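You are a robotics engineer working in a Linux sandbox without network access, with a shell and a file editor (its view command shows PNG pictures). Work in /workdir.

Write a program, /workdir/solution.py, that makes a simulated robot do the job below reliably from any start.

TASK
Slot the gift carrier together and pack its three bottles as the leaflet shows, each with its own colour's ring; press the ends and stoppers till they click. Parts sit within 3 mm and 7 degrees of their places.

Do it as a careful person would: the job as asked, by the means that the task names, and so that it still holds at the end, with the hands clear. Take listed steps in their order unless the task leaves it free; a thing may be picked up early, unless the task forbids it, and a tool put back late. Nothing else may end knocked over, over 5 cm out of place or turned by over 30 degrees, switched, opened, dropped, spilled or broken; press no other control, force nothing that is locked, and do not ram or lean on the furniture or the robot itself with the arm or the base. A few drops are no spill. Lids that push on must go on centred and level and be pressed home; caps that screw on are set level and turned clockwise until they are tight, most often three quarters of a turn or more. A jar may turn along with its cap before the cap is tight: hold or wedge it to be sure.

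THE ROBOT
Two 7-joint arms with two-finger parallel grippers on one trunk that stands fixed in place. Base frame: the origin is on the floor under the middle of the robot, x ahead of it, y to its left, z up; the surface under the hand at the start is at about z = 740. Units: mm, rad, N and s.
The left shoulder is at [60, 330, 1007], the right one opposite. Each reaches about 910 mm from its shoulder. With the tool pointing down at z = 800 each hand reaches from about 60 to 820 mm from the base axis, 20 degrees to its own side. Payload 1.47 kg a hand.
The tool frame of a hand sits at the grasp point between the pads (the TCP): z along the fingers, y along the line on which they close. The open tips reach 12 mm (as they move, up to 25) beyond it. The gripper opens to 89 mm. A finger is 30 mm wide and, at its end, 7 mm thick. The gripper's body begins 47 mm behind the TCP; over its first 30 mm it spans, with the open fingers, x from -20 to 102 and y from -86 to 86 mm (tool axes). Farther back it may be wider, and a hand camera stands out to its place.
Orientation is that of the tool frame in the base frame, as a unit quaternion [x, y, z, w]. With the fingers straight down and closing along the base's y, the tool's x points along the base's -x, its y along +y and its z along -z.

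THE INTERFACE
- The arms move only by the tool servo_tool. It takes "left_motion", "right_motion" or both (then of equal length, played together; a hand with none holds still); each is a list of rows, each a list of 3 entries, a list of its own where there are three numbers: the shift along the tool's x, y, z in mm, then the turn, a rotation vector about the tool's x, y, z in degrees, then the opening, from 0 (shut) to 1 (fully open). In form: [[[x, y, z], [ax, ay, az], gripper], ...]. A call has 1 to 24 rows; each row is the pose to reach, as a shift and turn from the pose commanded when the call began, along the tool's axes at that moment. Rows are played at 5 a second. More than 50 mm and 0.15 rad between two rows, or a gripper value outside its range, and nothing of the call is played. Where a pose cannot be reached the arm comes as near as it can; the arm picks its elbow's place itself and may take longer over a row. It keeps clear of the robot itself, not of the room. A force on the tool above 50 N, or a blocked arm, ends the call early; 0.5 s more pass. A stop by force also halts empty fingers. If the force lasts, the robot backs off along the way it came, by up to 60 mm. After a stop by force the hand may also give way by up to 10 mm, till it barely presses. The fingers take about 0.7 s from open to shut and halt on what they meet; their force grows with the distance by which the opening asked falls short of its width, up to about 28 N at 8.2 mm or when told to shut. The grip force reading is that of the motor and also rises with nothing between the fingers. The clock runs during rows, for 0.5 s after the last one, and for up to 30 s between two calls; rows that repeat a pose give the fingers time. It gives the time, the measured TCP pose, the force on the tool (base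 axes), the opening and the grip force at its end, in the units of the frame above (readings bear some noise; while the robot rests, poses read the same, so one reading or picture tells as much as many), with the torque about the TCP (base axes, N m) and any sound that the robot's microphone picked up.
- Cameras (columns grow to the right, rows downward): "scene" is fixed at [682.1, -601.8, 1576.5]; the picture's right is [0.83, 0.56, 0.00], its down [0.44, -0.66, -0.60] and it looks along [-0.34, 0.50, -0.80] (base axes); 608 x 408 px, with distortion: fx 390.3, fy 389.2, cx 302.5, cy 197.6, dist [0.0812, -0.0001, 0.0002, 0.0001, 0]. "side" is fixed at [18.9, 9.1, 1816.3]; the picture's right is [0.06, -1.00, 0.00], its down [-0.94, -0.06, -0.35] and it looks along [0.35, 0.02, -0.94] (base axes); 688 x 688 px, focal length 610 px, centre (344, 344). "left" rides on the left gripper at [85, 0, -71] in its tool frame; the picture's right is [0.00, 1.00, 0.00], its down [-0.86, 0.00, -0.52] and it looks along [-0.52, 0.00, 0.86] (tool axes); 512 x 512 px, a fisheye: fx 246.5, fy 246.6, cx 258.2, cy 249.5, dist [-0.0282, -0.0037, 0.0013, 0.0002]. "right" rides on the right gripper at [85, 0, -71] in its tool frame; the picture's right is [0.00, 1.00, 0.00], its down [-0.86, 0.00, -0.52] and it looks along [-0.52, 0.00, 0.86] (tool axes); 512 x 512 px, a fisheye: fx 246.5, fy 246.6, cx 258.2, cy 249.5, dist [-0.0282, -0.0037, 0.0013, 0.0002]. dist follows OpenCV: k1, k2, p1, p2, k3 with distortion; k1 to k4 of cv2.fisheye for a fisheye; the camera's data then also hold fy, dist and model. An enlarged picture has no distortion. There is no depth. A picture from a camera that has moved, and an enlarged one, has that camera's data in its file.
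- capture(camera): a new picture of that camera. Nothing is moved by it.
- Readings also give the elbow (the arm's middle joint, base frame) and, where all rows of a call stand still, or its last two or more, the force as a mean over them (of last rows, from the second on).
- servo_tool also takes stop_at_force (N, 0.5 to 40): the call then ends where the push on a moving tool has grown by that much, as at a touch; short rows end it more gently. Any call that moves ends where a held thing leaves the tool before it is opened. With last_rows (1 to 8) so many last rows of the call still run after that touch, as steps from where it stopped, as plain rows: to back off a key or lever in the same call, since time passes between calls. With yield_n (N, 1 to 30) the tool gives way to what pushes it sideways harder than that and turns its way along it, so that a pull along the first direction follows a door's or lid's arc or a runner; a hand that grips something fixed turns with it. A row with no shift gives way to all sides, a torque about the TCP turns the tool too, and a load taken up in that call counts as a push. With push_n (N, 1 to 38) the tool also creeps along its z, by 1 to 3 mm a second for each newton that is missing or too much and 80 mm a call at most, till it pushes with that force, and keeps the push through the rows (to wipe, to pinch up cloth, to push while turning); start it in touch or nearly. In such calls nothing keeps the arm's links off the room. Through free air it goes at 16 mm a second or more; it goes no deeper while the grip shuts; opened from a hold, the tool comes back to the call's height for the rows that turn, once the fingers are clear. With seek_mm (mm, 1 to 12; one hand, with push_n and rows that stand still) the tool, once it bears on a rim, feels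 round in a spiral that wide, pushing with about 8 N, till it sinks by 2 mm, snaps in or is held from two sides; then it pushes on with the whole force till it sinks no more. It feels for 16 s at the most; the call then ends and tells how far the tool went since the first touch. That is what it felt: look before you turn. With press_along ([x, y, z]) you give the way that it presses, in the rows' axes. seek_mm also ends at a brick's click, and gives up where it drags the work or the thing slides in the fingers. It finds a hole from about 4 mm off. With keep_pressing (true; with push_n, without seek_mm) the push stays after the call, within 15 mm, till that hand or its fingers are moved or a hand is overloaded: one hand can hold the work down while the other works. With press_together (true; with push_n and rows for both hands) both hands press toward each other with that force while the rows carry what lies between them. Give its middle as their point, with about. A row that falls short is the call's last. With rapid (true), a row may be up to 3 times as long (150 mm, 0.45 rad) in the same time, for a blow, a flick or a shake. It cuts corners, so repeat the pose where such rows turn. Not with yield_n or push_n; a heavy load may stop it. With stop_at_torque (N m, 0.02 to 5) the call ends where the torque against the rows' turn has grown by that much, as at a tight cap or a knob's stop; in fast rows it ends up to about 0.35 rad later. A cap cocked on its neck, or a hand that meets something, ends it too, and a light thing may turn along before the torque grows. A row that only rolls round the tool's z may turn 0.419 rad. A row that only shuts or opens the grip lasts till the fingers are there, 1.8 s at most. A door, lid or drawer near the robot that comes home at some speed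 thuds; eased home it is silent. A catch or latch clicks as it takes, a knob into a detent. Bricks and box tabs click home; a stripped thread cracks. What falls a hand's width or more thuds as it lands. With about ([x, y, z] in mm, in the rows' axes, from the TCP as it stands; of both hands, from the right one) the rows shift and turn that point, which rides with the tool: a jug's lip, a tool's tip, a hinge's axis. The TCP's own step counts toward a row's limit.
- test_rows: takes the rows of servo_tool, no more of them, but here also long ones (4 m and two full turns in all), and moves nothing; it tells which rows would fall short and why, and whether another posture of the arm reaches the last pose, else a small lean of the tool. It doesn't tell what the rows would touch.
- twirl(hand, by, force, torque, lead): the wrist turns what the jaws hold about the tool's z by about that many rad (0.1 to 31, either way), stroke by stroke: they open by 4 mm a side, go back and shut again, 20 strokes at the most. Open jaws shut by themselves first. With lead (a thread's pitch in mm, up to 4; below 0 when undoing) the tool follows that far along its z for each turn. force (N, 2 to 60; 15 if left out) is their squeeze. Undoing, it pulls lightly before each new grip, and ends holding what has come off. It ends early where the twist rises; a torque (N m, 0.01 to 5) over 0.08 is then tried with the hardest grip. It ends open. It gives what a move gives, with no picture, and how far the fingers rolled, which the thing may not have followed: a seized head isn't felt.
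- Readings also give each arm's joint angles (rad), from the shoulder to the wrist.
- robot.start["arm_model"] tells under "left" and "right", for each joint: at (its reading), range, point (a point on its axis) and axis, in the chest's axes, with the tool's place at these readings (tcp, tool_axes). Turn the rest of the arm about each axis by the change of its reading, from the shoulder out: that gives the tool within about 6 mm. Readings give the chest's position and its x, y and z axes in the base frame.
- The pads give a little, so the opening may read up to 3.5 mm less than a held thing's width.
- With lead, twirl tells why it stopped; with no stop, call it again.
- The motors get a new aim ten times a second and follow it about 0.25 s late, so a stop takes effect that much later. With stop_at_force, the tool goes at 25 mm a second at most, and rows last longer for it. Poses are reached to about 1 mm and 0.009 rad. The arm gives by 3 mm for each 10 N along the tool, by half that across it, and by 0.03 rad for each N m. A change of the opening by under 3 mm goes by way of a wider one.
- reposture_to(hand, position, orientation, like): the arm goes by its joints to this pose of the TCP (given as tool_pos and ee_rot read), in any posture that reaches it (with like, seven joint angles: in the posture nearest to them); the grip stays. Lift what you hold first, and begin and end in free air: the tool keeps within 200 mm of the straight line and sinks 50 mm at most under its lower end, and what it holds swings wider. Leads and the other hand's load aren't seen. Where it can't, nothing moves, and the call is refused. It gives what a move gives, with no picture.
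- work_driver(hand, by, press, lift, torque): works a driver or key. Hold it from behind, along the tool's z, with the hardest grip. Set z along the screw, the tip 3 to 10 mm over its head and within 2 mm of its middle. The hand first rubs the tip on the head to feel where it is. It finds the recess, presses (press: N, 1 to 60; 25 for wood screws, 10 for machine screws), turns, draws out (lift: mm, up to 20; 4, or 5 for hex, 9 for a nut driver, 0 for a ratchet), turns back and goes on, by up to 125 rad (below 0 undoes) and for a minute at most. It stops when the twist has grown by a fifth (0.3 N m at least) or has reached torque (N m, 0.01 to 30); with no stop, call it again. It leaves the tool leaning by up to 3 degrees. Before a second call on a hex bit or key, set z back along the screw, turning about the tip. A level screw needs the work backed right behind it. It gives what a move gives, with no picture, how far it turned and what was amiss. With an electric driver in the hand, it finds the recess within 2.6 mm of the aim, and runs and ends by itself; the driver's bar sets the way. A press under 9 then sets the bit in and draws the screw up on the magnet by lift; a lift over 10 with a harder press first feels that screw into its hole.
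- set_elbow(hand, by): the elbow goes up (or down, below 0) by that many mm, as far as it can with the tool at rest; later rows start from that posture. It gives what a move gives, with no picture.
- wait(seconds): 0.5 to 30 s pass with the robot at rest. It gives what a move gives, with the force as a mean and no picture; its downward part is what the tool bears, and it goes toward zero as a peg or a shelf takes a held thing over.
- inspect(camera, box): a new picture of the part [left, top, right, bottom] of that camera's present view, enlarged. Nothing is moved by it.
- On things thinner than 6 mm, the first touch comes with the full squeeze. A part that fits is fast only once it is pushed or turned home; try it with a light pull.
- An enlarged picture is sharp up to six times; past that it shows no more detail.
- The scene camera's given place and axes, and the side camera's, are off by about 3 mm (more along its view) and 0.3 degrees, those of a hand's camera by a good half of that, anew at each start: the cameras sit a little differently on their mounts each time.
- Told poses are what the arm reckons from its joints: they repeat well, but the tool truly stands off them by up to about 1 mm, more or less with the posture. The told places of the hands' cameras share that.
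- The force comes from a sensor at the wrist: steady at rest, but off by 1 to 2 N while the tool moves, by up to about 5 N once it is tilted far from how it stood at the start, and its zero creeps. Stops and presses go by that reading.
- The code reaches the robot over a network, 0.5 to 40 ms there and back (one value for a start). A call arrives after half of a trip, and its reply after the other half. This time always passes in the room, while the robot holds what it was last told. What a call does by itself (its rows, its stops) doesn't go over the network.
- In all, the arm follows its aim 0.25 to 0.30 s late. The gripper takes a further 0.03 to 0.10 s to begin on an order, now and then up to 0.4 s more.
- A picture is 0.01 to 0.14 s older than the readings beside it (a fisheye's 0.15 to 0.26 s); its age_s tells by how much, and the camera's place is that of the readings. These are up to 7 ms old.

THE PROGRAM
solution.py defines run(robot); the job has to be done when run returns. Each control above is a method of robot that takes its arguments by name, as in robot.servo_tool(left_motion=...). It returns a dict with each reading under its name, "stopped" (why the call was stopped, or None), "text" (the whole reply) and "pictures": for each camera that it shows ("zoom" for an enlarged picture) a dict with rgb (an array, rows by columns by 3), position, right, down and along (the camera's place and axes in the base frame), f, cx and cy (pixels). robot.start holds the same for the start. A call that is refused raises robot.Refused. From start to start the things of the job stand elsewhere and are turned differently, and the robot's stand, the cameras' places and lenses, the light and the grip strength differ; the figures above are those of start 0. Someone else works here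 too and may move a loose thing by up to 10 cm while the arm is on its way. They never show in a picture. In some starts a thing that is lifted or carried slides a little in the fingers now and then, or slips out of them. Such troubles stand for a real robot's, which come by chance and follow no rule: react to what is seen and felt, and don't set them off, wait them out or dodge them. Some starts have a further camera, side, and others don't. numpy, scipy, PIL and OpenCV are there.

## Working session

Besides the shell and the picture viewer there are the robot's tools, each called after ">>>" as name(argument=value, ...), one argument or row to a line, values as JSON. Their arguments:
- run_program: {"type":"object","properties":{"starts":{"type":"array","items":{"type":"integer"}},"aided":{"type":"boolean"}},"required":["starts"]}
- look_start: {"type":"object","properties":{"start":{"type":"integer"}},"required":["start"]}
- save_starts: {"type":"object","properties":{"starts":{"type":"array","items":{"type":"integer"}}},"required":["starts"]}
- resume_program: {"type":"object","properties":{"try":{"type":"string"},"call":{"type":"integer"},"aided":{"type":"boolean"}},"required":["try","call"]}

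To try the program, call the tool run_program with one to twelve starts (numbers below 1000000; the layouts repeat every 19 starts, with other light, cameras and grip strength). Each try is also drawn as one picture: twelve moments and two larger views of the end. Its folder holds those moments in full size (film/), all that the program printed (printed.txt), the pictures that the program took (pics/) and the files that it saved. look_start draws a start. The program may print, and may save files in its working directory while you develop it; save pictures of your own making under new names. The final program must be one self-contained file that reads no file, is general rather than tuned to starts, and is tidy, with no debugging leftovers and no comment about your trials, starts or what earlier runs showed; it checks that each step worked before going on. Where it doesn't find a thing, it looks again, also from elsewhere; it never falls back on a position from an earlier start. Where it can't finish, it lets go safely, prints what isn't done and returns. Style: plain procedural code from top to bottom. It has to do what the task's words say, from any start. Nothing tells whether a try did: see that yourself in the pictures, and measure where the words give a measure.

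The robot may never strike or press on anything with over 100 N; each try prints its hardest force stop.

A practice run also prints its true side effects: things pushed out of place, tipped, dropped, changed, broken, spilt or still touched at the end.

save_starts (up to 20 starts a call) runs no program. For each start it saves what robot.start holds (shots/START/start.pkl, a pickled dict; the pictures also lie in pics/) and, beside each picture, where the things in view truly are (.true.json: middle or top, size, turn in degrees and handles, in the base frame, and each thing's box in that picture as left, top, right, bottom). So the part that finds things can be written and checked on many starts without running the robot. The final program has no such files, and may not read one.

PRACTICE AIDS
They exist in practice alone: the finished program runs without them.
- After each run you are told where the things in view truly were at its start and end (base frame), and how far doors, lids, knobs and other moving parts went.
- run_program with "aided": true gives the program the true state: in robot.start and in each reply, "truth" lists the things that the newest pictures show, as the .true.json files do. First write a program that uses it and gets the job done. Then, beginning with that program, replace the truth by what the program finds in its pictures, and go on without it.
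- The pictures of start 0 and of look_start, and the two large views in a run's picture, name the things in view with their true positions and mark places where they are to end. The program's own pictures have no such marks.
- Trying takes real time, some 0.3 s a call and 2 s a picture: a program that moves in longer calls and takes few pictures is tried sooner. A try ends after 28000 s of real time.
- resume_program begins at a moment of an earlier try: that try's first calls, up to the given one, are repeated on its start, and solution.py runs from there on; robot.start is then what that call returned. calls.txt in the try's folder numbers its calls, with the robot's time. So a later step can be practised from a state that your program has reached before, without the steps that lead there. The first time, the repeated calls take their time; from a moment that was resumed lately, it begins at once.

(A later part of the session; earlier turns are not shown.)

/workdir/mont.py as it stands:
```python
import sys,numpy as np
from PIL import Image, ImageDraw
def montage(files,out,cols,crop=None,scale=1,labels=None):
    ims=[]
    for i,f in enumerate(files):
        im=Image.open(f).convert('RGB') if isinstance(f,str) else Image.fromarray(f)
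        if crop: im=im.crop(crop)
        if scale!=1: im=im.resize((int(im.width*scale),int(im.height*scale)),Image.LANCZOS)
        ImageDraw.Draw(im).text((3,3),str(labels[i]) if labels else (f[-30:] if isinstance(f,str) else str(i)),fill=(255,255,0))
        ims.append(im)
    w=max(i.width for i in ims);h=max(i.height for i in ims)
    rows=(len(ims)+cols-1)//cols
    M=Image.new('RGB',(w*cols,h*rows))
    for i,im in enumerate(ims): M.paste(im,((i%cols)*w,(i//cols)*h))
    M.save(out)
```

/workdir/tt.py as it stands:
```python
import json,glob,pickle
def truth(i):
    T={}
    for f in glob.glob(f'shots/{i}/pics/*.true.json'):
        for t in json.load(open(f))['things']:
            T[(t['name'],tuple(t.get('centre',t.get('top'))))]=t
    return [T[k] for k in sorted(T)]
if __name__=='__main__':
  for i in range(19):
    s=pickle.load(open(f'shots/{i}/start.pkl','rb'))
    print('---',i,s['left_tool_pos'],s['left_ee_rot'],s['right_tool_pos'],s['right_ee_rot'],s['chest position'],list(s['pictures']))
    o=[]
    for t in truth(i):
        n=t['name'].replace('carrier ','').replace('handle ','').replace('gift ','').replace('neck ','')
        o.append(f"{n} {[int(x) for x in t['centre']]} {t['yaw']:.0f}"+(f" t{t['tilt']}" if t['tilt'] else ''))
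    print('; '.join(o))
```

```bash
cd /workdir && cat src/f_work.py
```

```text
# ---------------------------------------------------------------- keeping track

def built_parts(cell):
    return of_kind(cell["things"], "floor") + [thing for thing in cell["things"] if thing["state"] == "set"]


def forget(cell, thing):
    cell["things"][:] = [other for other in cell["things"] if other is not thing]


def sighted(cell, group, views, spread, least=0.6, frame=None):
    """Measures the group, if the views show it near where it is believed to be."""
    before = [thing["pose"] for thing in group]
    met = measure(group, views, cell["things"], spread, frame)
    share = max(colour_share(thing, views, cell["things"]) for thing in group)
    log(f'   see v{views[-1]["n"]}', group[0]["kind"], len(group), f'met {met:.2f} share {share:.2f}', at(group[0]), untwist(inverse(before[0]) @ group[0]["pose"]).round(1), told(cell, group[0]))  #dev
    shot(cell, views[-1])  #dev
    if met > least and share > 0.3:
        return True
    for thing, pose in zip(group, before):
        thing["pose"] = pose
    return False


def sight_thing(cell, thing, views, spread, least=0.6):
    """Measures a single thing; one that lies fallen or is held up may be askew as well."""
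    kind = thing["kind"]
    if fallen(thing):
        turning = np.array([0.6, 0.02, 2.0] if kind in ROUND else [0.6, 0.6, 0.5]) * spread
        frame = thing["pose"] @ inverse(LIES[kind])
        return sighted(cell, [thing], views, (spread, spread, 1.5, *turning), least, frame)
    askew = 1.0 if thing["state"] == "shown" else 0.1
    turning = askew, askew + 0.2 * (kind == "bar"), 0.05 if kind in ROUND else spread / 2
    return sighted(cell, [thing], views, (spread, spread, 1.0, *turning), least)


def in_sight(cell, thing, views):
    shown = sum(len(edge_samples(thing, view, cell["things"])) for view in views)
    return shown > max(40, 0.25 * len(SHAPES[thing["kind"]]["edges"]))


def find_again(cell, thing, guesses=()):
    """Looks for a thing that is not where it was, and for any near it that have gone too; True if all are found."""
    x, y, _ = middle_of(thing)[0]
    forget(cell, thing)
    cell["unseen"] = 900.0
    views = look_down_at(cell, x + 30, y + 70) + look_down_at(cell, x + 30, y - 70)
    for other in [other for other in cell["things"] if other["kind"] in GRIPS and other["state"] == "loose"]:
        if np.linalg.norm(middle_of(other)[0][:2] - [x, y]) < 170 and in_sight(cell, other, views):
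            if not sight_thing(cell, other, views, 2.5, 0.4):
                forget(cell, other)
    for guess in (new_thing(thing["kind"], thing["colour"], pose) for pose in guesses):
        if in_sight(cell, guess, views) and sighted(cell, [guess], views, (1.5, 1.5, 2.5, 0.3, 0.3, 0.6), 0.7):
            cell["things"].append(guess)
            break
    found = search_table(cell, views)
    cell.update(unseen=TABLE, rearranged=True)
    return found


def find_carrier(cell):
    """Looks for the floor, and what stands on it, round about where it was; gives the views if it is found."""
    parts = built_parts(cell)
    before, others = parts[0]["pose"], [thing for thing in cell["things"] if thing["state"] == "loose"]
    x, y, _ = before[:3, 3]
    cell["unseen"] = 965.0
    views = look_down_at(cell, x + 30, y + 90) + look_down_at(cell, x + 30, y - 90)
    cell["unseen"] = TABLE
    places = search(views, "floor", "dark", [x - 140, x + 140, y - 140, y + 140], [TABLE], np.arange(0, 180, 3), 6)
    trials = []
    for pose in [before] + [pose for _, pose in places]:
        pose = standing(*pose[:3, 3], yaw_of(before) + wrap(yaw_of(pose) - yaw_of(before), 180))
        group = [dict(part, pose=pose @ inverse(before) @ part["pose"]) for part in parts]
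        rest = [thing for thing in others if thing is not parts[0]]
        trials.append((measure(group, views, rest + group, (4, 4, 0.5, 0.1, 0.1, 2)), group))
    met, group = max(trials, key=lambda trial: trial[0])
    log('  CARRIER', np.array([t[0] for t in trials]), at(group[0]))  #dev
    if met > 0.45:
        cell["rearranged"] |= np.linalg.norm((group[0]["pose"] - before)[:2, 3]) > 6
        for part, seen in zip(parts, group):
            part["pose"] = seen["pose"]
    return views if met > 0.45 else []


def sight_carrier(cell, view, spread):
    parts = built_parts(cell)
    floor = parts[0]["pose"]
    levelled = standing(*floor[:2, 3], (floor[2, 3] + TABLE) / 2, yaw_of(floor)) @ inverse(floor)
    for part in parts:
        part["pose"] = levelled @ part["pose"]
    return sighted(cell, parts, [view], (spread, spread, 0.5, 0.1, 0.1, spread / 2), 0.45)


# How far a held thing may have sunk; its spread sideways, downward and in its swing; how likely that is.
SLIDES = ((0, 0.6, 0.6, 0.4, 0.05), (7, 0.6, 5.0, 3.0, 0.0), (19, 0.6, 5.0, 3.0, -0.02), (0, 3.0, 3.0, 5.0, -0.02))


def sight_held(cell, hand, view):
    """Measures how the held thing sits in the fingers; it may have slid or swung between them."""
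    thing, trials = cell["held"][hand], []
    frame = view["tool"] @ shift(z=10)
    for sunk, aside, down, swing, bonus in SLIDES:
        thing["pose"] = shift(z=-sunk) @ view["tool"] @ inverse(thing["grip"])
        met = measure([thing], [view], cell["things"], (aside, 0.3, down, 0.3, swing, 0.3), frame)
        trials.append((met + bonus, thing["pose"]))
    met, pose = max(trials, key=lambda trial: trial[0])
    log(f'   held v{view["n"]}', thing["kind"], np.array([t[0] for t in trials]), untwist(inverse(frame) @ pose @ thing["grip"] @ shift(z=10)).round(1), told(cell, dict(thing, pose=pose)))  #dev
    if met > 0.4:
        thing["grip"] = inverse(pose) @ view["tool"]
    follow_hand(cell, hand)
    shot(cell, view)  #dev


# ---------------------------------------------------------------- taking and letting go

def height_over_tips(thing, tool, width):
    tips = carry(tool, [(x, 0, finger_reach(width)) for x in (-8, 8)])
    return outline_of(thing)[:, 2].max() - tips[:, 2].min()


def let_go(cell, hand, state, aside=np.zeros(3)):
    """Opens the fingers a little and draws them up off the thing."""
    thing = cell["held"][hand]
    cell["held"][hand], thing["state"] = None, state
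    set_fingers(cell, hand, thing["width"] + (5.5 if thing["kind"] == "divider" else 7))
    clear = shift(z=height_over_tips(thing, cell["aim"][hand], thing["width"]) + 14) @ cell["aim"][hand]
    move(cell, hand, clear, clear, shift(*aside) @ clear, stride=12.0, rest=0)


def grasp(cell, thing, plan):
    """Looks at the thing twice on the way down and shuts the fingers on it; True if it is between them."""
    hand, width, hold = plan["hand"], plan["width"], turn(z=plan["turn"]) @ plan["grip"]
    above = shift(z=height_over_tips(thing, thing["pose"] @ hold, width) + 16)
    cell["opening"][hand] = plan["opening"]
    if not travel(cell, hand, above @ thing["pose"] @ hold, descend=False):
        return False
    views, there = [], True
    for radius, spread in ((100, 2.5), (35 if thing["kind"] in ROUND else 60, 1.2)):
        if there and (not views or move(cell, hand, above @ thing["pose"] @ hold, rest=2)):
            spot = carry(thing["pose"] @ hold, (0, 0, finger_reach(width)))
            ends = [spot + above[:3, 3], [*spot[:2], outline_of(thing)[:, 2].min()]]
            views.append(look(cell, hand, np.r_[around(spot, radius), ends]))
            there = sight_thing(cell, thing, views, spread)
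    if there and len(views) == 2:
        settle(thing, cell["things"], 0.5)
        goal = thing["pose"] @ hold
        if move(cell, hand, above @ goal, goal, stride=8.0, stop_at_force=7):
            set_fingers(cell, hand, 0.0)
            if holds_width(cell, hand, width):
                slack = untwist(inverse(goal) @ tool_pose(cell, hand)) * [1, 0, 1, 0, 1, 0]
                cell["held"][hand] = thing
                thing.update(state="held", width=width, grip=plan["grip"] @ twist(slack),
                             rested=thing["pose"] @ turn(z=plan["turn"]))
                return True
        set_fingers(cell, hand, plan["opening"])
        move(cell, hand, above @ goal)
    if thing["state"] == "loose":
        find_again(cell, thing)
    return False


def hand_over(cell, thing, plan):
    """The helper takes the fallen thing from above and shows it upright; True once the other hand has it."""
    first, helper, taken = plan["helper"], plan["helper"]["hand"], False
    if not (pick(cell, thing, first) and fly(cell, helper, first["ready"])):
        return False
    if move(cell, helper, first["shown"], rest=3) and still_held(cell, helper):
        in_the_way, rested = new_thing("hand", None, tool_pose(cell, helper)), thing["rested"]
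        cell["things"].append(in_the_way)
        thing["state"], cell["parked"][helper] = "shown", True
        taken = grasp(cell, thing, plan)
        if taken:
            cell["held"][helper] = None
            set_fingers(cell, helper, first["width"] + 9)
            move(cell, helper, cell["aim"][helper] @ shift(z=-70), stride=12.0)
        else:
            park(cell, plan["hand"])
        forget(cell, in_the_way)
        thing.update(state="held", rested=rested)
        cell["parked"][helper] = False
    move(cell, helper, first["ready"])
    if taken:
        park(cell, helper)
    return taken and still_held(cell, plan["hand"])


def pick(cell, thing, plan):
    """Takes the thing up as planned; True if the plan's hand holds it."""
    if "helper" in plan:
        return hand_over(cell, thing, plan)
    if not grasp(cell, thing, plan):
        return False
    move(cell, plan["hand"], shift(z=28) @ cell["aim"][plan["hand"]], stride=5.0, stop_at_force=20)
    devheld(cell, plan["hand"])  #dev
    return still_held(cell, plan["hand"])


# ---------------------------------------------------------------- fitting parts
# For each kind: how far above its seat it meets a rim, the play along and across it,
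# the force that counts as a touch, and the force that seats it.

FITS = {"end": (11.0, 1.8, 0.6, 4.0, 16.0), "side": (50.0, 2.2, 2.2, 7.0, 11.0), "divider": (40.0, 2.2, 2.2, 6.0, 10.0),
        "bottle": (69.5, 2.0, 2.0, 4.0, 8.0), "ring": (42.0, 1.8, 1.8, 3.0, 3.0), "stopper": (12.0, 1.3, 1.3, 4.0, 16.0),
        "peg": (16.0, 1.0, 1.0, 3.0, 4.0)}
CLICKING = ("end", "stopper")


def nudge(vector, point, pivot):
    """The motion that takes the point along by the vector: a shift, or a turn about the pivot."""
    if pivot is None:
        return shift(*vector)
    lever = point - pivot
    return shift(*pivot) @ turn(*np.degrees(np.cross(lever, vector) / (lever @ lever))) @ shift(*-pivot)


def feel_in(cell, hand, touch, tip, axes, play_, force, pivot=None, tries=8):
    """Tries the likeliest spots for an opening until the tip goes in.

    At the tool pose touch, the tip (tool frame) is believed to be at the opening's mouth.
    The axes are two directions across the opening and the way in.
    """
    offsets = np.stack(np.meshgrid(*[np.arange(-20, 21) / 4] * 2, indexing="ij"), -1)
    square = (offsets ** 2).sum(2)
    belief = np.exp(-square / 2 / 0.6 ** 2) + 0.04 * np.exp(-square / 2 / 1.8 ** 2)
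    mouth, back = carry(touch, tip), shift(*-3 * axes[2])
    for _ in range(tries):
        chance = gaussian_filter(belief, np.array(play_) * 3, mode="constant")
        wanted = offsets.reshape(-1, 2)[chance.argmax()]
        ready = back @ nudge(wanted @ axes[:2], mouth, pivot) @ touch
        move(cell, hand, ready, stride=12.0)
        for _ in range(3):
            miss = wanted - axes[:2] @ (carry(tool_pose(cell, hand), tip) - mouth)
            if (np.abs(miss) < np.maximum(0.3, np.array(play_) * 0.4)).all():
                break
            move(cell, hand, nudge(miss @ axes[:2], mouth, pivot) @ cell["aim"][hand])
        ready = cell["aim"][hand]
        move(cell, hand, shift(*8 * axes[2]) @ ready, stride=2.0, stop_at_force=force)
        reached = axes @ (carry(tool_pose(cell, hand), tip) - mouth)
        log('   feel', wanted, reached)  #dev
        if reached[2] > 2.8 or not still_held(cell, hand):
            return still_held(cell, hand)
        fitting = np.clip(0.5 + (play_ - np.abs(offsets - reached[:2])) / 0.8, 0, 1).prod(2)
        belief *= 1 - 0.9 * fitting
        move(cell, hand, shift(*-(reached[2] + 3) * axes[2]) @ cell["aim"][hand], rest=0)
        if reached[2] < -2.2:
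            break
    return False


def fit_part(cell, hand, anchor, seat, drop):
    """Lowers the held part into its seat on the anchor; True once it is home."""
    thing = cell["held"][hand]
    height, *play_, light, firm = FITS[thing["kind"]]
    for _ in range(4):
        move(cell, hand, anchor["pose"] @ seat @ shift(z=height + 7) @ thing["grip"], stride=15.0, rest=2)
        mouth = carry(anchor["pose"] @ seat, height * UP)
        view = look(cell, hand, np.r_[around(mouth, 30 if anchor["kind"] != "floor" else 65), outline_of(thing)])
        sight_carrier(cell, view, 1.0)
        if anchor["kind"] == "bottle":
            sighted(cell, [anchor], [view], (0.7, 0.7, 0.4, 0.5, 0.5, 0.05))
        if anchor["kind"] == "bar":
            sighted(cell, [anchor], [view], (1.0, 0.6, 0.5, 0.1, 0.2, 0.3))
        sight_held(cell, hand, view)
        home = anchor["pose"] @ seat
        tip, axes = inverse(thing["grip"])[:3, 3], (home[:3, :3] * [1, 1, -1]).T
        cell["clicked"] = False
        if feel_in(cell, hand, home @ shift(z=height) @ thing["grip"], tip, axes, play_, light, tries=5):
            beyond = -drop if drop else 2.5 + firm / 3
            to_go = axes[2] @ (home[:3, 3] - thing["pose"][:3, 3])
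            move(cell, hand, shift(*(to_go + beyond) * axes[2]) @ cell["aim"][hand], stride=4.0, stop_at_force=firm)
            to_go = axes[2] @ (home[:3, 3] - thing["pose"][:3, 3])
            log('   home?', round(to_go, 1), cell["clicked"])  #dev
            if cell["clicked"] or to_go < (1.5 if thing["kind"] in CLICKING else drop + 2.2 if drop else 9.0):
                return True
            move(cell, hand, shift(*(to_go - height - 7) * axes[2]) @ cell["aim"][hand], stride=5.0, stop_at_force=12)
        if not still_held(cell, hand):
            break
    return False


def thread_bar(cell, hand, home, tail):
    """Passes the held bar through the holes of both ends; True once it lies centred."""
    bar = cell["held"][hand]
    axes = np.array([home[:3, 1], home[:3, 2], -tail * home[:3, 0]])
    tip = carry(inverse(bar["grip"]), (-120 * tail, 0, 6))
    first = home @ shift(219 * tail) @ bar["grip"]
    if not feel_in(cell, hand, first, tip, axes, (1.8, 0.7), 3.0, first[:3, 3], tries=14):
        return False
    hole = carry(home, (94.5 * tail, 0, 6))
    entered = tool_pose(cell, hand)
    level = shift(*(184 - axes[2] @ (entered - first)[:3, 3]) * axes[2]) @ entered
    if not move(cell, hand, level, stride=5.0, stop_at_force=4):
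        return False
    if not feel_in(cell, hand, shift(*5 * axes[2]) @ level, tip, axes, (1.8, 0.7), 3.0, hole, tries=14):
        return False
    for _ in range(3):
        to_go = axes[2] @ (home[:3, 3] - bar["pose"][:3, 3])
        log('   bar to go', round(to_go, 1))  #dev
        if abs(to_go) < 0.4:
            break
        move(cell, hand, shift(*to_go * axes[2]) @ cell["aim"][hand], stride=4.0, stop_at_force=5)
    return abs(axes[2] @ (home[:3, 3] - bar["pose"][:3, 3])) < 1.5


def fit_bar(cell, hand, seat):
    """Looks at the carrier and the held bar and threads it; draws it out again where that fails."""
    bar, floor = cell["held"][hand], of_kind(cell["things"], "floor")[0]
    tail = np.sign(bar["grip"][0, 3])
    for _ in range(2):
        if not fly(cell, hand, floor["pose"] @ seat @ shift(60 * tail, 0, 50) @ bar["grip"]):
            break
        view = look(cell, hand)
        if not sight_carrier(cell, view, 2.5):
            break
        sight_held(cell, hand, view)
        home = floor["pose"] @ seat
        if not fly(cell, hand, home @ shift(234 * tail) @ bar["grip"]):
            break
        if thread_bar(cell, hand, home, tail):
            return True
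        way_out = (234 - tail * carry(inverse(home), bar["pose"][:3, 3])[0]) * tail * home[:3, 0]
        if not still_held(cell, hand) or not move(cell, hand, shift(*way_out) @ cell["aim"][hand], stride=5.0, stop_at_force=6):
            break
    return False


def anchor_for(cell, kind, seat):
    """The part on which one of this kind is seated."""
    parts = of_kind(built_parts(cell), {"ring": "bottle", "stopper": "bottle", "peg": "bar"}.get(kind, "floor"))
    return min(parts, key=lambda part: abs(part["seat"][0, 3] - seat[0, 3]))
```

```bash
cd /workdir && cat src/g_job.py dev/hooks.py dev/x2.py dev/sm.sh lg.sh
```

```text
# ---------------------------------------------------------------- making room

def put_down(cell, hand, seat):
    """Sets the held thing down at the seat, by touch, and looks whether it stays there; True if it is let go."""
    thing = cell["held"][hand]
    if not fly(cell, hand, shift(z=35) @ seat @ thing["grip"]):
        return False
    sight_held(cell, hand, look(cell, hand, outline_of(thing)))
    tip, axes = inverse(thing["grip"])[:3, 3], (turn(z=yaw_of(seat))[:3, :3] * [1, 1, -1]).T
    if not feel_in(cell, hand, shift(z=11) @ seat @ thing["grip"], tip, axes, (2.0, 0.6), 4.0):
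        return False
    height = thing["pose"][2, 3] - seat[2, 3]
    move(cell, hand, shift(z=-height - 3) @ cell["aim"][hand], stride=1.0, stop_at_force=2.5)
    let_go(cell, hand, "loose")
    thing["pose"] = shift(*(thing["pose"] - seat)[:2, 3]) @ seat
    if not sight_thing(cell, thing, [look(cell, hand, outline_of(thing))], 2.0):
        find_again(cell, thing)
    return True


def free_hand(cell, hand, guesses=()):
    """Sets what the hand holds down where it was, or on a free spot; looks for it if it has slipped out."""
    thing = cell["held"][hand]
    if still_held(cell, hand):
        maps, fingers = room_maps(cell), hand_points(thing["width"] + 7)
        seats = [thing["rested"]] + free_spots(cell, thing, of_kind(cell["things"], "floor"))
        for seat in [seat for seat in seats if station_cost(maps, hand, seat @ thing["grip"], fingers) < np.inf][:4]:
            if still_held(cell, hand) and put_down(cell, hand, seat):
                return
    if not still_held(cell, hand):
        cell["held"][hand] = None
        move(cell, hand, shift(z=40) @ cell["aim"][hand], stride=8.0, stop_at_force=10)
        find_again(cell, thing, [thing["rested"], *guesses])


def set_aside(cell, thing, later=None, floors=()):
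    """Moves a thing to a free spot, from which it can go to its place in the later world if one is given."""
    for spot in free_spots(cell, thing, list(floors) + of_kind(cell["things"], "floor")):
        plan = plan_move(cell, thing, {"pose": spot, "gate": 35 * spot[2, :3], "drops": [0.0]})
        if plan and later:
            moved = dict(thing, pose=spot)
            others = [other for other in later[0]["things"] if other.get("real", other) is not thing]
            plan = plan_move(dict(later[0], things=others + [moved]), moved, later[1]) and plan
        if plan:
            log('ASIDE', thing["kind"], at(thing), spot[:3, 3], brief(plan))  #dev
            return pick(cell, thing, plan) and put_down(cell, plan["hand"], plan["seat"])
    return False


def free_ways(cell, thing, things, lengths):
    """Ways along the thing's axes on which it could slide among the things."""
    maps = room_maps(dict(cell, things=things), [thing])
    for length, angle in product(lengths, range(0, 360, 90)):
        way = turn(z=yaw_of(thing["pose"]) + angle)[:3, 0] * length
        if all(room_on_ground(cell, maps, thing["kind"], shift(*way * part) @ thing["pose"]) >= 0
               for part in spaced(0.15, 1, 6 / length)):
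            yield way


def plan_push(cell, thing, way):
    """The hand that best pushes a flat thing along the way, its opening, and its pose behind the thing; or None."""
    maps, forward = room_maps(cell, [thing]), thing["pose"][:3, :3].T @ unit(way) * [1, 1, 0]
    behind = -forward * (np.abs(forward) @ SHAPES[thing["kind"]]["solids"][0, 3:6] + 23)
    opening, options = 50.0 * (thing["kind"] == "floor"), []
    for hand, heading, tilt in product(HANDS, (0, 180), (0, 14)):
        tool = tool_over(behind + (4 + tilt / 4) * UP, np.degrees(np.arctan2(forward[1], forward[0])) + heading, tilt)
        tool = tool @ shift(z=-finger_reach(opening))
        costs = [station_cost(maps, hand, shift(*way * part) @ thing["pose"] @ tool, hand_points(opening))
                 for part in (0, 0.3, 0.7, 1.1)]
        options.append((max(costs) + TILTS[tilt], (hand, opening, tool)))
    cost, plan = min(options, key=lambda option: option[0])
    return plan if cost < np.inf else None


def push(cell, thing, way):
    """Pushes a flat thing along the table with the edges of the fingers; True if it is found after that."""
    hand, cell["opening"][hand], tool = plan_push(cell, thing, way)
    log('PUSH', thing["kind"], at(thing), way, hand)  #dev
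    if not travel(cell, hand, shift(z=90) @ thing["pose"] @ tool):
        return False
    if sighted(cell, [thing], [look(cell, hand, outline_of(thing))], (2.5, 2.5, 1, 0.1, 0.1, 1.5)):
        start, high = thing["pose"] @ tool, shift(z=90)
        if move(cell, hand, shift(z=25) @ start, start, stride=8.0, stop_at_force=5):
            move(cell, hand, shift(*way + 7 * unit(way)) @ start, stride=4.0, stop_at_force=16)
            thing["pose"] = shift(*(cell["aim"][hand] - start)[:3, 3] * [1, 1, 0] - 7 * unit(way)) @ thing["pose"]
        back = shift(*-5 * unit(way)) @ cell["aim"][hand]
        move(cell, hand, back, back, high @ back, stride=8.0, rest=2)
        if sighted(cell, [thing], [look(cell, hand, outline_of(thing))], (5, 5, 0.5, 0.1, 0.1, 4)):
            return True
    return find_carrier(cell) if thing["kind"] == "floor" else find_again(cell, thing)


def move_floor(cell):
    """Pushes the floor to where every part can be fitted, after clearing the way."""
    floor = of_kind(cell["things"], "floor")[0]
    fixed = [thing for thing in cell["things"] if thing["kind"] not in GRIPS]
    loose = [thing for thing in cell["things"] if thing["kind"] in GRIPS]
    options = []
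    for way in free_ways(cell, floor, fixed, (30, 55, 90)):
        sweep = [dict(floor, pose=shift(*way * part) @ floor["pose"]) for part in (0.3, 0.65, 1)]
        blockers = [thing for thing in loose if min(distance_to_carrier(at_, outline_of(thing)) for at_ in sweep) < 12]
        options.append((np.linalg.norm(sweep[-1]["pose"][:2, 3] - [470, 20]) + 40 * len(blockers), way, sweep, blockers))
    for _, way, sweep, blockers in sorted(options, key=lambda option: option[0])[:6]:
        rest = [thing for thing in cell["things"] if not any(thing is other for other in blockers + [floor])]
        snags = rehearse(dict(cell, things=rest + sweep[-1:]))
        if (plan_push(dict(cell, things=rest), floor, way)
                and all(can_place(world, thing["kind"], place) for world, thing, place in snags)):
            return set_aside(cell, blockers[0], floors=sweep) if blockers else push(cell, floor, way)
    return False


def make_room(cell):
    """Moves one thing that would be in the way later on, or out of reach by then; False if there is none."""
    floor = of_kind(cell["things"], "floor")[0]
    loose = sorted((thing for thing in cell["things"] if thing["kind"] in GRIPS and thing["state"] == "loose"),
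                   key=lambda thing: distance_to_carrier(floor, outline_of(thing)))
    if loose and distance_to_carrier(floor, outline_of(loose[0])) < 1.5:
        set_aside(cell, loose[0])
        return True
    for world, thing, place in rehearse(cell):
        log('SNAG', thing["kind"], at(thing))  #dev
        if not can_place(world, thing["kind"], place):
            for blocker in loose[:4]:
                rest = [other for other in world["things"] if other["real"] is not blocker or other["state"] == "set"]
                if can_place(dict(world, things=rest), thing["kind"], place):
                    set_aside(cell, blocker)
                    return True
            return len(built_parts(cell)) == 1 and move_floor(cell)
        if not can_take(world, thing) and can_take(cell, thing["real"]):
            set_aside(cell, thing["real"], (world, place))
            return True
    return False


def make_handy(cell, thing, place):
    """Brings a thing that cannot go to its place in one grip to where it can."""
    if thing["kind"] == "bar" and not fallen(thing) and not can_take(cell, thing):
        rest = [other for other in cell["things"] if other is not thing]
        for way in free_ways(cell, thing, rest, (40, 60, 85, 115)):
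            short = dict(thing, pose=shift(*way - 8 * unit(way)) @ thing["pose"])
            if plan_push(cell, thing, way) and can_take(dict(cell, things=rest), short):
                return push(cell, thing, way)
        return False
    return set_aside(cell, thing, (cell, place))


# ---------------------------------------------------------------- the job

def bring_and_fit(cell, hand, plan, seat, gate):
    """Takes the held part to the carrier and fits it; seat and gate are poses on the floor."""
    thing, floor = cell["held"][hand], of_kind(cell["things"], "floor")[0]
    anchor = anchor_for(cell, thing["kind"], seat)
    if thing["kind"] == "bar":
        done = fit_bar(cell, hand, seat)
    else:
        done = (fly(cell, hand, floor["pose"] @ gate @ thing["grip"], descend=False)
                and sight_carrier(cell, look(cell, hand, outline_of(floor)), 2.5)
                and move(cell, hand, floor["pose"] @ gate @ thing["grip"])
                and fit_part(cell, hand, anchor, inverse(anchor["seat"]) @ seat, plan["drop"]))
    if done:
        let_go(cell, hand, "set", floor["pose"][:3, :3] @ (gate - seat)[:3, 3] * [1, 1, 0] * (thing["kind"] != "bar"))
        thing.update(seat=seat, pose=anchor["pose"] @ inverse(anchor["seat"]) @ seat)
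    return done


def try_step(cell, kind, colour, seat):
    """Fetches a part of that kind and colour and fits it at its seat on the floor; True once it is there."""
    plan, thing = plan_step(cell, kind, colour, seat)
    floor = of_kind(cell["things"], "floor")[0]
    if not plan:
        make_handy(cell, thing, place_on_carrier(cell["things"], kind, seat))
        return False
    log('STEP', colour, kind, seat[:2, 3], brief(plan), round(time.time() - T0))  #dev
    turned, gate = (inverse(floor["pose"]) @ plan[name] for name in ("seat", "gate"))
    if not pick(cell, thing, plan):
        return False
    if bring_and_fit(cell, plan["hand"], plan, turned, gate):
        return True
    free_hand(cell, plan["hand"])
    if not any(cell["held"].values()):
        find_carrier(cell)
    return False


def build(cell):
    """Works through the steps; gives up on one that fails again and again, or whose part is nowhere."""
    failures = 0
    while cell["steps"] and failures < 8 and not any(cell["held"].values()):
        kind, colour, seat = cell["steps"][0]
        if not any(thing["state"] == "loose" for thing in of_kind(cell["things"], kind, colour)):
            failures += 4
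            search_table(cell, [], kind)
        elif cell["rearranged"]:
            cell["rearranged"] = cell["clearings"] < 12 and make_room(cell)
            cell["clearings"] += cell["rearranged"]
        elif try_step(cell, kind, colour, seat):
            failures, cell["steps"] = 0, cell["steps"][1:]
        else:
            failures += 1
        for hand in HANDS:
            if cell["held"][hand]:
                free_hand(cell, hand)


def faults_of_carrier(cell):
    """Looks the carrier over from two sides; gives the parts that are in sight but not in their places."""
    views = find_carrier(cell)
    return [part for part in built_parts(cell)[1:] if not views or in_sight(cell, part, views)
            and not sighted(cell, [part], views, (0.6, 0.6, 0.6, 0.2, 0.2, 0.2), 0.3)]


def run(robot):
    cell = new_cell(robot)
    survey(cell)
    for floor in of_kind(cell["things"], "floor"):
        floor["pose"] = floor["pose"] @ turn(z=180 * (floor["pose"][1, 0] < 0))
        build(cell)
    if cell["steps"]:
        print("Not done:", ", ".join(name_of({"kind": kind, "colour": colour}) for kind, colour, _ in cell["steps"]))
    else:
        for part in faults_of_carrier(cell):
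            print("Not seen in its place:", name_of(part))
    for hand in HANDS:
        park(cell, hand)
    log('END', time.time() - T0)  #dev
import time, pickle
np.set_printoptions(suppress=True, precision=2, linewidth=250)
LOG = open('log.txt', 'w'); VIEWS = []; T0 = time.time(); NCALL = [0]
def log(*a): print(*a, file=LOG, flush=True)
def at(t):
    p = t['pose']; lean = np.degrees(np.arccos(min(1, p[2, 2])))
    return f"({p[0,3]:.1f},{p[1,3]:.1f},{p[2,3]:.1f}" + ('' if t['kind'] in ROUND else f",{yaw_of(p):.1f}") + (f",L{lean:.1f})" if lean > .3 else ')')
def logcall(cell, h, rows, limits, lag):
    r = cell['reply']; x = [l[:110] for l in r['text'].split('\n') if l and not l.startswith(('left_', 'right_', 'chest', 'clock', 'left joints', 'right joints'))]
    log(f"    . {r['clock']:.0f} {h[0]} n{len(rows)}", *[f'{k[-5:]}={v}' for k, v in limits.items()], np.array(r[h + '_tool_pos']), 'lag', lag.round(1), 'F', np.array(r[h + '_force']), 'w', r[h + '_grip_width'], 'g', r[h + '_grip_force'], *(['!'] + x if x else []))
def keepview(v, w):
    VIEWS.append(dict({k: v[k] for k in ('hand', 'tool', 'pose', 'focal', 'centre', 'dist', 'model', 'table')}, w=w)); v['n'] = len(VIEWS) - 1
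    pickle.dump(VIEWS, open('views.pkl', 'wb'))
def shot(cell, v, tag=''):
    VIEWS[v['n']]['things'] = [dict(t) for t in cell['things']]; VIEWS[v['n']]['tag'] = tag; VIEWS[v['n']]['table'] = v['table']
    pickle.dump(VIEWS, open('views.pkl', 'wb'))
def told(cell, t):
    L = [u for u in cell['reply'].get('truth', []) if u['name'].endswith(t['kind'])]
    if not L: return ''
    m = middle_of(t)[0]; u = min(L, key=lambda u: np.linalg.norm(m - u['centre']))
    return 'err ' + str((m - u['centre']).round(1)) + (f" tilt {u['tilt']}" if u['tilt'] else '')
def devheld(cell, hand):
    t = cell['held'][hand]; look(cell, hand, outline_of(t)); e = told(cell, t)
    if e and abs(float(e.split('[')[1].split(']')[0].split()[2])) > 2.5: log('LIFTED', t['kind'], e, cell['reply'][hand + '_grip_force'])
def brief(p):
    g = p['grip']; s = f"{p['hand']} tilt {np.degrees(np.arctan2(g[0,2], -g[2,2])):.0f} at {carry(g, (0,0,finger_reach(p['width']))).round(0)} turn {p['turn']} open {p['opening']} drop {p.get('drop')} cost {p['cost']:.1f}"
    return s + (f" HELPER {brief(p['helper'])} shown {p['helper']['shown'][:3,3].round(0)}" if 'helper' in p else '')
# drop test
def devdrop(cell, hand, goal, part):
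    maps = room_maps(cell); roll = OUTWARD[hand] * np.degrees(cell["reply"][hand + "_joint angles"][6])
    poses = route(maps, hand, cell["aim"][hand], goal, riding_points(cell, hand), roll)
    if poses:
        P = along_path(cell["aim"][hand], poses[:1], 35.0) + along_path(poses[0], poses[1:], 40.0)
        P = P[:max(2, int(part * len(P)))]
        play(cell, hand, P[:-1]); cell["opening"][hand] = cell["held"][hand]["width"] + 12; play(cell, hand, P[-1:] * 3)
    else: set_fingers(cell, hand, 60)
    set_fingers(cell, hand, 0.0)
    log('DROPPED', cell["held"][hand]["kind"], tool_pose(cell, hand)[:3, 3].round(0))
_find_kind = find_kind
def find_kind(views, kind, colour, area, things, count):
    r = _find_kind(views, kind, colour, area, things, count)
    if CELL and 'go' in CELL[0]:
        c = CELL[0]; T = [u for u in c['reply'].get('truth', []) if u['name'].endswith(kind) and (kind != 'bottle' or colour in u['name'])]
        log('FOUND', kind, [at(t) + told(c, t) for t in r], 'truth', [(np.round(u['centre']).tolist(), u['yaw'], u['tilt']) for u in T])
        FINDS.append(dict(views=[v['n'] for v in views], kind=kind, colour=colour, area=area, things=[dict(t) for t in things], count=count, truth=T, mount=dict(c['mount'])))
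        pickle.dump(FINDS, open('finds.pkl', 'wb'))
    return r
CELL = []; FINDS = []
def run(robot):
    cell = new_cell(robot); CELL.append(cell); survey(cell); cell['go'] = 1
    rng = np.random.default_rng(int(abs(robot.start['left_tool_pos'][0]) * 10))
    floor = of_kind(cell["things"], "floor")[0]; floor["pose"] = floor["pose"] @ turn(z=180 * (floor["pose"][1, 0] < 0))
    for step in KINDS:
        kind, colour, seat = carrier_steps()[step]
        try:
            plan, thing = plan_step(cell, kind, colour, seat)
            log('TEST', kind, plan and brief(plan), round(time.time() - T0))
            if not plan or not pick(cell, thing, plan):
                for h in HANDS:
                    if cell['held'][h]: free_hand(cell, h)
                continue
            old = [t for t in cell['things']]
            devdrop(cell, plan['hand'], plan['gate'] @ plan['grip'], rng.uniform(0.15, 0.8))
            cell['held'][plan['hand']] = None; x, y, _ = middle_of(thing)[0]
            keep = list(WANTED); ok = find_again(cell, thing, [thing['rested']])
            if not ok:
                WANTED[:] = [(k, c, min(n, len(of_kind(cell['things'], k, c)))) for k, c, n in WANTED]; log('LOST'); continue
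            new = [t for t in of_kind(cell['things'], kind, colour) if not any(t is o for o in old)]
            if not new or not fallen(new[0]): log('UPRIGHT'); continue
            thing = new[0]; place = place_on_carrier(cell['things'], kind, seat); t0 = time.time()
            plan = plan_move(cell, thing, place); log('PLAN', plan and brief(plan), round(time.time() - t0))
            if not plan:
                log('RELAY', make_handy(cell, thing, place), round(time.time() - t0))
                if any(thing is t for t in cell['things']) and not any(cell['held'].values()): plan = plan_move(cell, thing, place); log('PLAN', plan and brief(plan))
            if plan and pick(cell, thing, plan):
                h = plan['hand']; log('HANDED', kind); sight_held(cell, h, look(cell, h, outline_of(thing)))
            else: log('NOT HANDED', kind)
            for h in HANDS:
                if cell['held'][h]: free_hand(cell, h)
            if any(cell['held'].values()): log('STUCK'); break
        except Exception as e:
            import traceback; log('EXC', traceback.format_exc()); break
    for hand in HANDS: park(cell, hand)
    log('END', time.time() - T0)
KINDS = [4, 2, 0, 16, 12, 6]
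#!/bin/bash
# sm.sh START... : only the unusual lines of the newest log
for s in "$@"; do echo "== $s"; /workdir/lg.sh $s | python3 -c "
import sys,re
step=''
for l in sys.stdin:
    l=l.rstrip(); p=False
    if l.startswith('STEP'):
        key=l.split(']')[0]; p=key==step.split(']')[0]; step=l; shown=False
        if p: print('AGAIN',l); shown=True
        continue
    m=re.search(r'met ([\d.]+) share ([\d.]+)',l)
    if l.startswith(' see'):
        if 'floor 19' in l or 'floor 1 ' in l and 'peg' in step: break
        p=(0<float(m[1])<.7) or (float(m[1])==0 and 'bottle 1' not in l) or 0<float(m[2])<.4
    elif l.startswith(' held'):
        a=[[float(x) for x in g.split()] for g in re.findall(r'\[([^\]]*)\]',l)]; p=max(a[0])<.7 or max(map(abs,a[1]))>1.6
    elif l.startswith(' feel'): p=not l.startswith(' feel [0. 0.]')
    elif l.startswith(' home?'): p=float(l.split()[1])>(12.7 if 'peg' in step else 21 if 'ring' in step else 1.5) or ('False' in l and ('end' in step or 'stopper' in step))
    elif l.startswith(' . '): p='heard: snap' not in l and not ('STOP' in l and ('force=1' in l or 'force=3.0' in l))
    elif l.startswith((' bar to',' elbow','table',' mount')): p=False
    else: p=True
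    if p:
        if step and not shown: print(step); shown=True
        print(l)
"; done
#!/bin/bash
# lg.sh START [all]  : newest log of that start
d=$(ls -d /workdir/runs/*_start$1 | tail -1)
if [ -z "$2" ]; then grep -v '^    \. [^!]*$' $d/log.txt | grep -v '^  find\|^world' | sed 's/ lag \[[^]]*\]//; s/stopped in row.*/STOP/; s/  */ /g' | tr -d "'" | cut -c1-200; else sed 's/stopped in row.*/STOP/; s/  */ /g' $d/log.txt | tr -d "'"| cut -c1-220; fi
```

```bash
cd /workdir && for s in 48 49 50; do echo == $s; grep -E '^(TEST|DROPPED|FOUND|PLAN|RELAY|LOST|UPRIGHT|NOT|HANDED|EXC|STUCK|  find)' runs/027_start$s/log.txt | tail -n +20 | cut -c1-260 | awk 'NR<=42'; done; cat dev/t13.py; cat dev/dv.py
```

```text
== 48
  find dark bar ['3.80', '2.48F', '2.35F', '2.18F'] ['(267.0,71.3,740.3,88.1,L0.7)']
TEST divider left tilt 0 at [ 0.  0. 24.] turn 0 open 22.0 drop 0.0 cost 4.1 216
DROPPED divider [516. 303. 964.]
UPRIGHT
TEST side left tilt 0 at [-3.  0. 24.] turn 0 open 22.0 drop 0.0 cost 4.5 246
DROPPED side [362. 339. 936.]
UPRIGHT
TEST end left tilt 0 at [  0.   0. 174.] turn 0 open 17.0 drop 0.0 cost 7.5 268
DROPPED end [ 522.  372. 1113.]
UPRIGHT
TEST peg left tilt 0 at [ 0.  0. 23.] turn 15 open 29.0 drop 9.0 cost 3.2 289
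DROPPED peg [616. 234. 963.]
  find green peg ['3.04F', '2.62F', '2.14', '1.40'] ['(620.7,257.7,746.5,L90.0)']
FOUND peg ['(620.7,257.7,746.5,L90.0)err [0.8 0.4 0.5] tilt 90'] truth [([607.0, 247.0, 746.0], -51.0, 90), ([253.0, 350.0, 757.0], 28.0, 0)]
PLAN None 0
RELAY False 3
PLAN None
NOT HANDED peg
TEST stopper right tilt 0 at [ 0.  0. 14.] turn 345 open 43.5 drop 0.0 cost 4.4 311
DROPPED stopper [ 495. -292.  954.]
  find dark stopper ['2.83', '2.61', '2.33', '2.26F'] []
FOUND stopper [] truth []
  find dark stopper ['2.92', '2.48', '2.36F', '2.35'] ['(396.6,-138.6,757.7,L80.1)']
FOUND stopper ['(396.6,-138.6,757.7,L80.1)'] truth []
PLAN None 0
RELAY False 3
PLAN None
NOT HANDED stopper
TEST bottle right tilt 0 at [  0.   0. 131.] turn 15 open 42.0 drop 0.0 cost 4.4 351
DROPPED bottle [ 539. -228. 1042.]
  find red bottle ['2.39', '2.16F', '1.90F', '1.76'] ['(528.1,-229.0,781.9,L89.1)']
FOUND bottle ['(528.1,-229.0,781.9,L89.1)err [ -0.7   4.3 -15.9] tilt 66'] truth [([570.0, -296.0, 799.0], 58.0, 66)]
PLAN None 0
RELAY False 3
PLAN None
NOT HANDED bottle
== 49
  find dark bar ['3.62', '2.24F', '2.23F', '1.92'] ['(421.6,344.3,755.3,87.8,L0.4)']
TEST divider left tilt 0 at [ 0.  0. 24.] turn 0 open 22.0 drop 0.0 cost 4.1 197
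DROPPED divider [516. 263. 964.]
UPRIGHT
TEST side left tilt 0 at [-3.  0. 24.] turn 0 open 22.0 drop 0.0 cost 4.5 227
DROPPED side [377. 325. 964.]
  find light side ['3.58', '1.73', '1.71', '1.69'] ['(373.7,340.3,748.7,80.7)']
FOUND side ['(373.7,340.3,748.7,80.7)err [-0.3  2.3 -9.3]'] truth [([322.0, 348.0, 771.0], -92.0, 0), ([374.0, 338.0, 783.0], -99.0, 0)]
UPRIGHT
TEST end left tilt 0 at [  0.   0. 174.] turn 0 open 17.0 drop 0.0 cost 7.4 251
DROPPED end [ 514.  321. 1114.]
  find light end ['1.36', '1.28F', '1.21', '1.17'] []
FOUND end [] truth [([524.0, 443.0, 853.0], -92.0, 1), ([521.0, 399.0, 847.0], -94.0, 20)]
  find light end ['1.62', '1.31', '1.13F', '1.12'] []
FOUND end [] truth [([524.0, 443.0, 853.0], -92.0, 1), ([521.0, 399.0, 847.0], -94.0, 20)]
  find light end ['2.05', '1.51', '1.38', '1.32'] []
FOUND end [] truth [([524.0, 443.0, 853.0], -92.0, 1), ([521.0, 399.0, 847.0], -94.0, 20)]
  find light end ['1.81', '1.39', '1.25', '1.22'] []
FOUND end [] truth [([524.0, 443.0, 853.0], -92.0, 1), ([521.0, 399.0, 847.0], -94.0, 20)]
LOST
TEST peg left tilt 0 at [ 0.  0. 23.] turn 315 open 29.0 drop 9.0 cost 3.3 349
DROPPED peg [389. 116. 963.]
  find green peg ['3.51', '2.43F', '2.42F', '1.78'] ['(389.6,146.2,747.4,L91.6)']
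FOUND peg ['(389.6,146.2,747.4,L91.6)err [  2.5 -18.3   0.9] tilt 90'] truth [([707.0, 307.0, 757.0], 105.0, 0), ([386.0, 181.0, 746.0], 6.0, 90)]
PLAN None 0
RELAY False 3
PLAN None
NOT HANDED peg
TEST stopper left tilt 0 at [ 0.  0. 14.] turn 0 open 43.5 drop 0.0 cost 3.9 378
DROPPED stopper [501.  65. 954.]
  find dark stopper ['3.56', '3.29', '1.92'] ['(511.7,50.8,738.9)']
FOUND stopper ['(511.7,50.8,738.9)'] truth []
UPRIGHT
TEST bottle right tilt 0 at [  0.   0. 131.] turn 30 open 42.0 drop 0.0 cost 4.6 400
DROPPED bottle [ 464.  -10. 1070.]
  find red bottle ['2.46F', '1.98F', '1.97', '1.66'] ['(461.1,-72.4,778.9,L88.0)']
FOUND bottle ['(461.1,-72.4,778.9,L88.0)err [ 0.1 -1.3  8.5] tilt 97'] truth [([465.0, -146.0, 773.0], -18.0, 97)]
PLAN left tilt 0 at [  0.   0. 131.] turn 135 open 42.0 drop 0.0 cost 6.1 HELPER right tilt 0 at [  0. -14.  53.] turn 0 open 70.0 drop None cost 2.0 shown [470.   0. 947.] 0
  find red bottle ['2.66F', '2.08F', '2.01F', '1.96'] ['(461.1,-73.7,774.9,L85.9)']
FOUND bottle ['(461.1,-73.7,774.9,L85.9)err [ 1.  -2.3  7.3] tilt 97'] truth [([465.0, -146.0, 773.0], -18.0, 97)]
NOT HANDED bottle
== 50
  find dark bar ['3.81', '2.37F', '2.08F', '1.86'] ['(423.3,-4.3,740.1,165.8,L0.7)']
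TEST divider left tilt 0 at [ 0.  0. 24.] turn 0 open 22.0 drop 0.0 cost 4.8 209
DROPPED divider [578. 173. 935.]
UPRIGHT
TEST side left tilt 0 at [-3.  0. 24.] turn 180 open 22.0 drop 0.0 cost 5.1 241
DROPPED side [420. 200. 936.]
UPRIGHT
TEST end left tilt 0 at [  0.   0. 174.] turn 0 open 17.0 drop 0.0 cost 7.9 263
DROPPED end [ 542.  225. 1177.]
  find light end ['2.09', '1.39', '1.20', '1.19'] []
FOUND end [] truth [([545.0, 248.0, 852.0], -90.0, 8), ([565.0, 270.0, 853.0], -83.0, 1)]
  find light end ['1.98', '1.39', '1.20', '1.10'] []
FOUND end [] truth [([545.0, 248.0, 852.0], -90.0, 8), ([565.0, 270.0, 853.0], -83.0, 1)]
  find light end ['2.30', '1.51', '1.45', '1.43'] []
FOUND end [] truth [([545.0, 248.0, 852.0], -90.0, 8), ([565.0, 270.0, 853.0], -83.0, 1)]
  find light end ['2.35', '1.49', '1.47', '1.43'] []
FOUND end [] truth [([545.0, 248.0, 852.0], -90.0, 8), ([565.0, 270.0, 853.0], -83.0, 1)]
LOST
TEST peg right tilt 0 at [ 0.  0. 23.] turn 45 open 29.0 drop 9.0 cost 4.9 361
DROPPED peg [475.  91. 963.]
  find green peg ['3.58', '2.99F', '2.26F', '2.21'] ['(474.0,77.8,754.3,L93.3)']
FOUND peg ['(474.0,77.8,754.3,L93.3)err [ 0.8 -2.1  1.4] tilt 89'] truth [([520.0, 135.0, 763.0], -52.0, 0), ([461.0, 91.0, 752.0], 45.0, 89)]
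PLAN None 0
RELAY False 3
PLAN None
NOT HANDED peg
TEST stopper right tilt 0 at [ 0.  0. 14.] turn 330 open 43.5 drop 0.0 cost 3.9 392
DROPPED stopper [ 453. -487.  925.]
  find dark stopper ['3.61', '3.41', '2.09'] ['(451.7,-486.0,745.5)']
FOUND stopper ['(451.7,-486.0,745.5)'] truth []
UPRIGHT
TEST bottle right tilt 0 at [  0.   0. 131.] turn 0 open 42.0 drop 0.0 cost 3.9 413
DROPPED bottle [ 560. -316. 1073.]
  find red bottle ['2.60', '2.14', '0.48'] ['(549.0,-415.0,745.9)']
FOUND bottle ['(549.0,-415.0,745.9)err [ 0.   0.  -0.1]'] truth [([549.0, -415.0, 821.0], -84.0, 0)]
UPRIGHT
import sys; sys.path.insert(0,'/workdir/dev')
from t8 import *
import dv
exec(open('dev/hooks.py').read().split('def devheld')[1].split('\n',3)[3])
rng=np.random.default_rng(1)
for i in map(int,sys.argv[1:]):
  for step in (0,2,4,6,12,15,16):
    c=world(i); W=c['things']; S=carrier_steps(); k,col,seat=S[step]
    for kk,cc,ss in S[:step]:
        t=[t for t in of_kind(W,kk,cc) if t['state']=='loose'][0]; t['pose']=place_on_carrier(W,kk,ss)['pose']; t['state']='set'
    t=[t for t in of_kind(W,k,col) if t['state']=='loose'][0]; t['pose']=t['pose']@LIES[k]
    if k!='bar' and step<15: of_kind(W,'bar')[0]['state']='held'
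    sp=free_spots(c,t,of_kind(W,'floor'))
    if not sp: print(i,k,'no spot'); continue
    t['pose']=sp[rng.integers(len(sp))]; t0=time.time()
    p=plan_move(c,t,place_on_carrier(W,k,seat)); print(i,k,middle_of(t)[0].round(),round(yaw_of(t['pose'])),p and brief(p),round(time.time()-t0),flush=True)
"""offline helpers"""
import sys,json,glob,re,ast,pickle,time,copy,os
os.environ['OPENBLAS_NUM_THREADS']='1'
sys.path.insert(0,'/workdir'); sys.path.insert(0,'/workdir/dev')
def log(*a): pass
def shot(*a): pass
for f in sorted(glob.glob('/workdir/src/*.py')): exec(compile(open(f).read(),f,'exec'))
np.set_printoptions(suppress=True,precision=2,linewidth=200); cv2.setNumThreads(1)
from mont import montage
from tt import truth
MOUNT0=np.eye(4); MOUNT0[:3,:3]=Rotation.from_matrix(np.array([[0,1,0],[-.8556,0,-.5176],[-.5176,0,.8556]]).T).as_matrix(); MOUNT0[:3,3]=85,0,-71.2
def loadv(f,hand=None,w=89):
    c=json.load(open(f.replace('.png','.json'))); rgb=cv2.imread(f)[:,:,::-1].astype(np.float32)
    P=np.eye(4); P[:3,:3]=Rotation.from_matrix(np.array([c['right'],c['down'],c['along']]).T).as_matrix(); P[:3,3]=c['position']
    v=dict(rgb=rgb,pose=P,focal=np.array([c['f'],c.get('fy',c['f'])]),centre=np.array([c['cx'],c['cy']]),dist=c.get('dist',[0]*4),model=c.get('model','pinhole'),covers=[],hand=hand,file=f,clear=np.ones(rgb.shape[:2],bool))
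    if hand: v['tool']=P@inverse(MOUNT0); v=mask_out(v,np.delete(hand_solids(w),[4,5],0),v['tool'],2)
    return v
HT={'floor':16,'end':214,'side':50,'divider':52,'bar':12,'bottle':150,'ring':12,'stopper':26,'peg':34}
def tthings(L):
    out=[]
    for t in L:
        n=t['name'].split(); k=n[-1]
        if k not in HT: continue
        col=n[0] if k in('bottle','ring') else {'end':'light','side':'light','peg':'green'}.get(k,'dark')
        T=standing(*t['centre'],t['yaw']+(90 if k in('end','divider') else 0))@turn(x=90 if t['tilt']==90 else 0)@shift(z=-HT[k]/2)
        out.append(new_thing(k,col,T))
    return out
def rdir(st): return glob.glob(f'/workdir/runs/00[78]_start{st}')[0]
def survey(st,zoom=True):
    d=rdir(st)+'/pics/'
    if zoom: F=sorted(glob.glob(d+'*zoom.png'))[:8]
    else: F=[f for f in sorted(glob.glob(d+'*left.png')+glob.glob(d+'*right.png')) if '000_' not in f][:8]
    V=[loadv(f,'left' if i<4 else 'right') for i,f in enumerate(F)]
    for h in (V[:4],V[4:]):
        r=table_colour(h)
        for v in h: v['table']=r
    return V
def overlay(v,things,others=None,s=2):
    im=cv2.resize((v['rgb']*np.where(v['clear'],1,.6)[...,None]).astype(np.uint8),None,fx=s,fy=s,interpolation=cv2.INTER_CUBIC)
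    for t in things:
        r=edge_samples(t,v,others if others is not None else things)
        for u,k in zip(project(v,r[:,:3]),r[:,6:9].any(1)):
            cv2.circle(im,tuple(np.round(((u+.5)*s-.5)*8).astype(int).tolist()),5,(255,0,255) if k else (0,255,255),-1,cv2.LINE_AA,3)
    return im
def calviews(st,hand):
    L=[l for l in open(rdir(st)+'/log.txt') if l.startswith(hand+' pos')][:4]
    F=sorted(glob.glob(rdir(st)+'/pics/*zoom.png'))[8:]; F=F[:4] if hand=='left' else F[6:10]
    V=[]
    for l,f in zip(L,F):
        p,q=[ast.literal_eval(x) for x in re.findall(r'\[[^\]]*\]',l)[:2]]
        v=loadv(f,hand); T=shift(*p); T[:3,:3]=Rotation.from_quat(q).as_matrix(); v['told']=v['pose']; v['tool']=T; v['pose']=T@MOUNT0; V.append(v)
    return V
def runview(run,n):
    d=glob.glob(f'/workdir/runs/{run}')[0]; V=pickle.load(open(d+'/views.pkl','rb'))
    F=[f for f in sorted(glob.glob(d+'/pics/*.png')) if not os.path.basename(f).startswith('000_')]
    v=dict(V[n]); v['rgb']=cv2.imread(F[n])[:,:,::-1].astype(np.float32); v['clear']=np.ones(v['rgb'].shape[:2],bool); v['file']=F[n]; v['n']=n
    return mask_out(v,np.delete(hand_solids(v['w']),[3,4,5],0),v['tool'],0.3)
```

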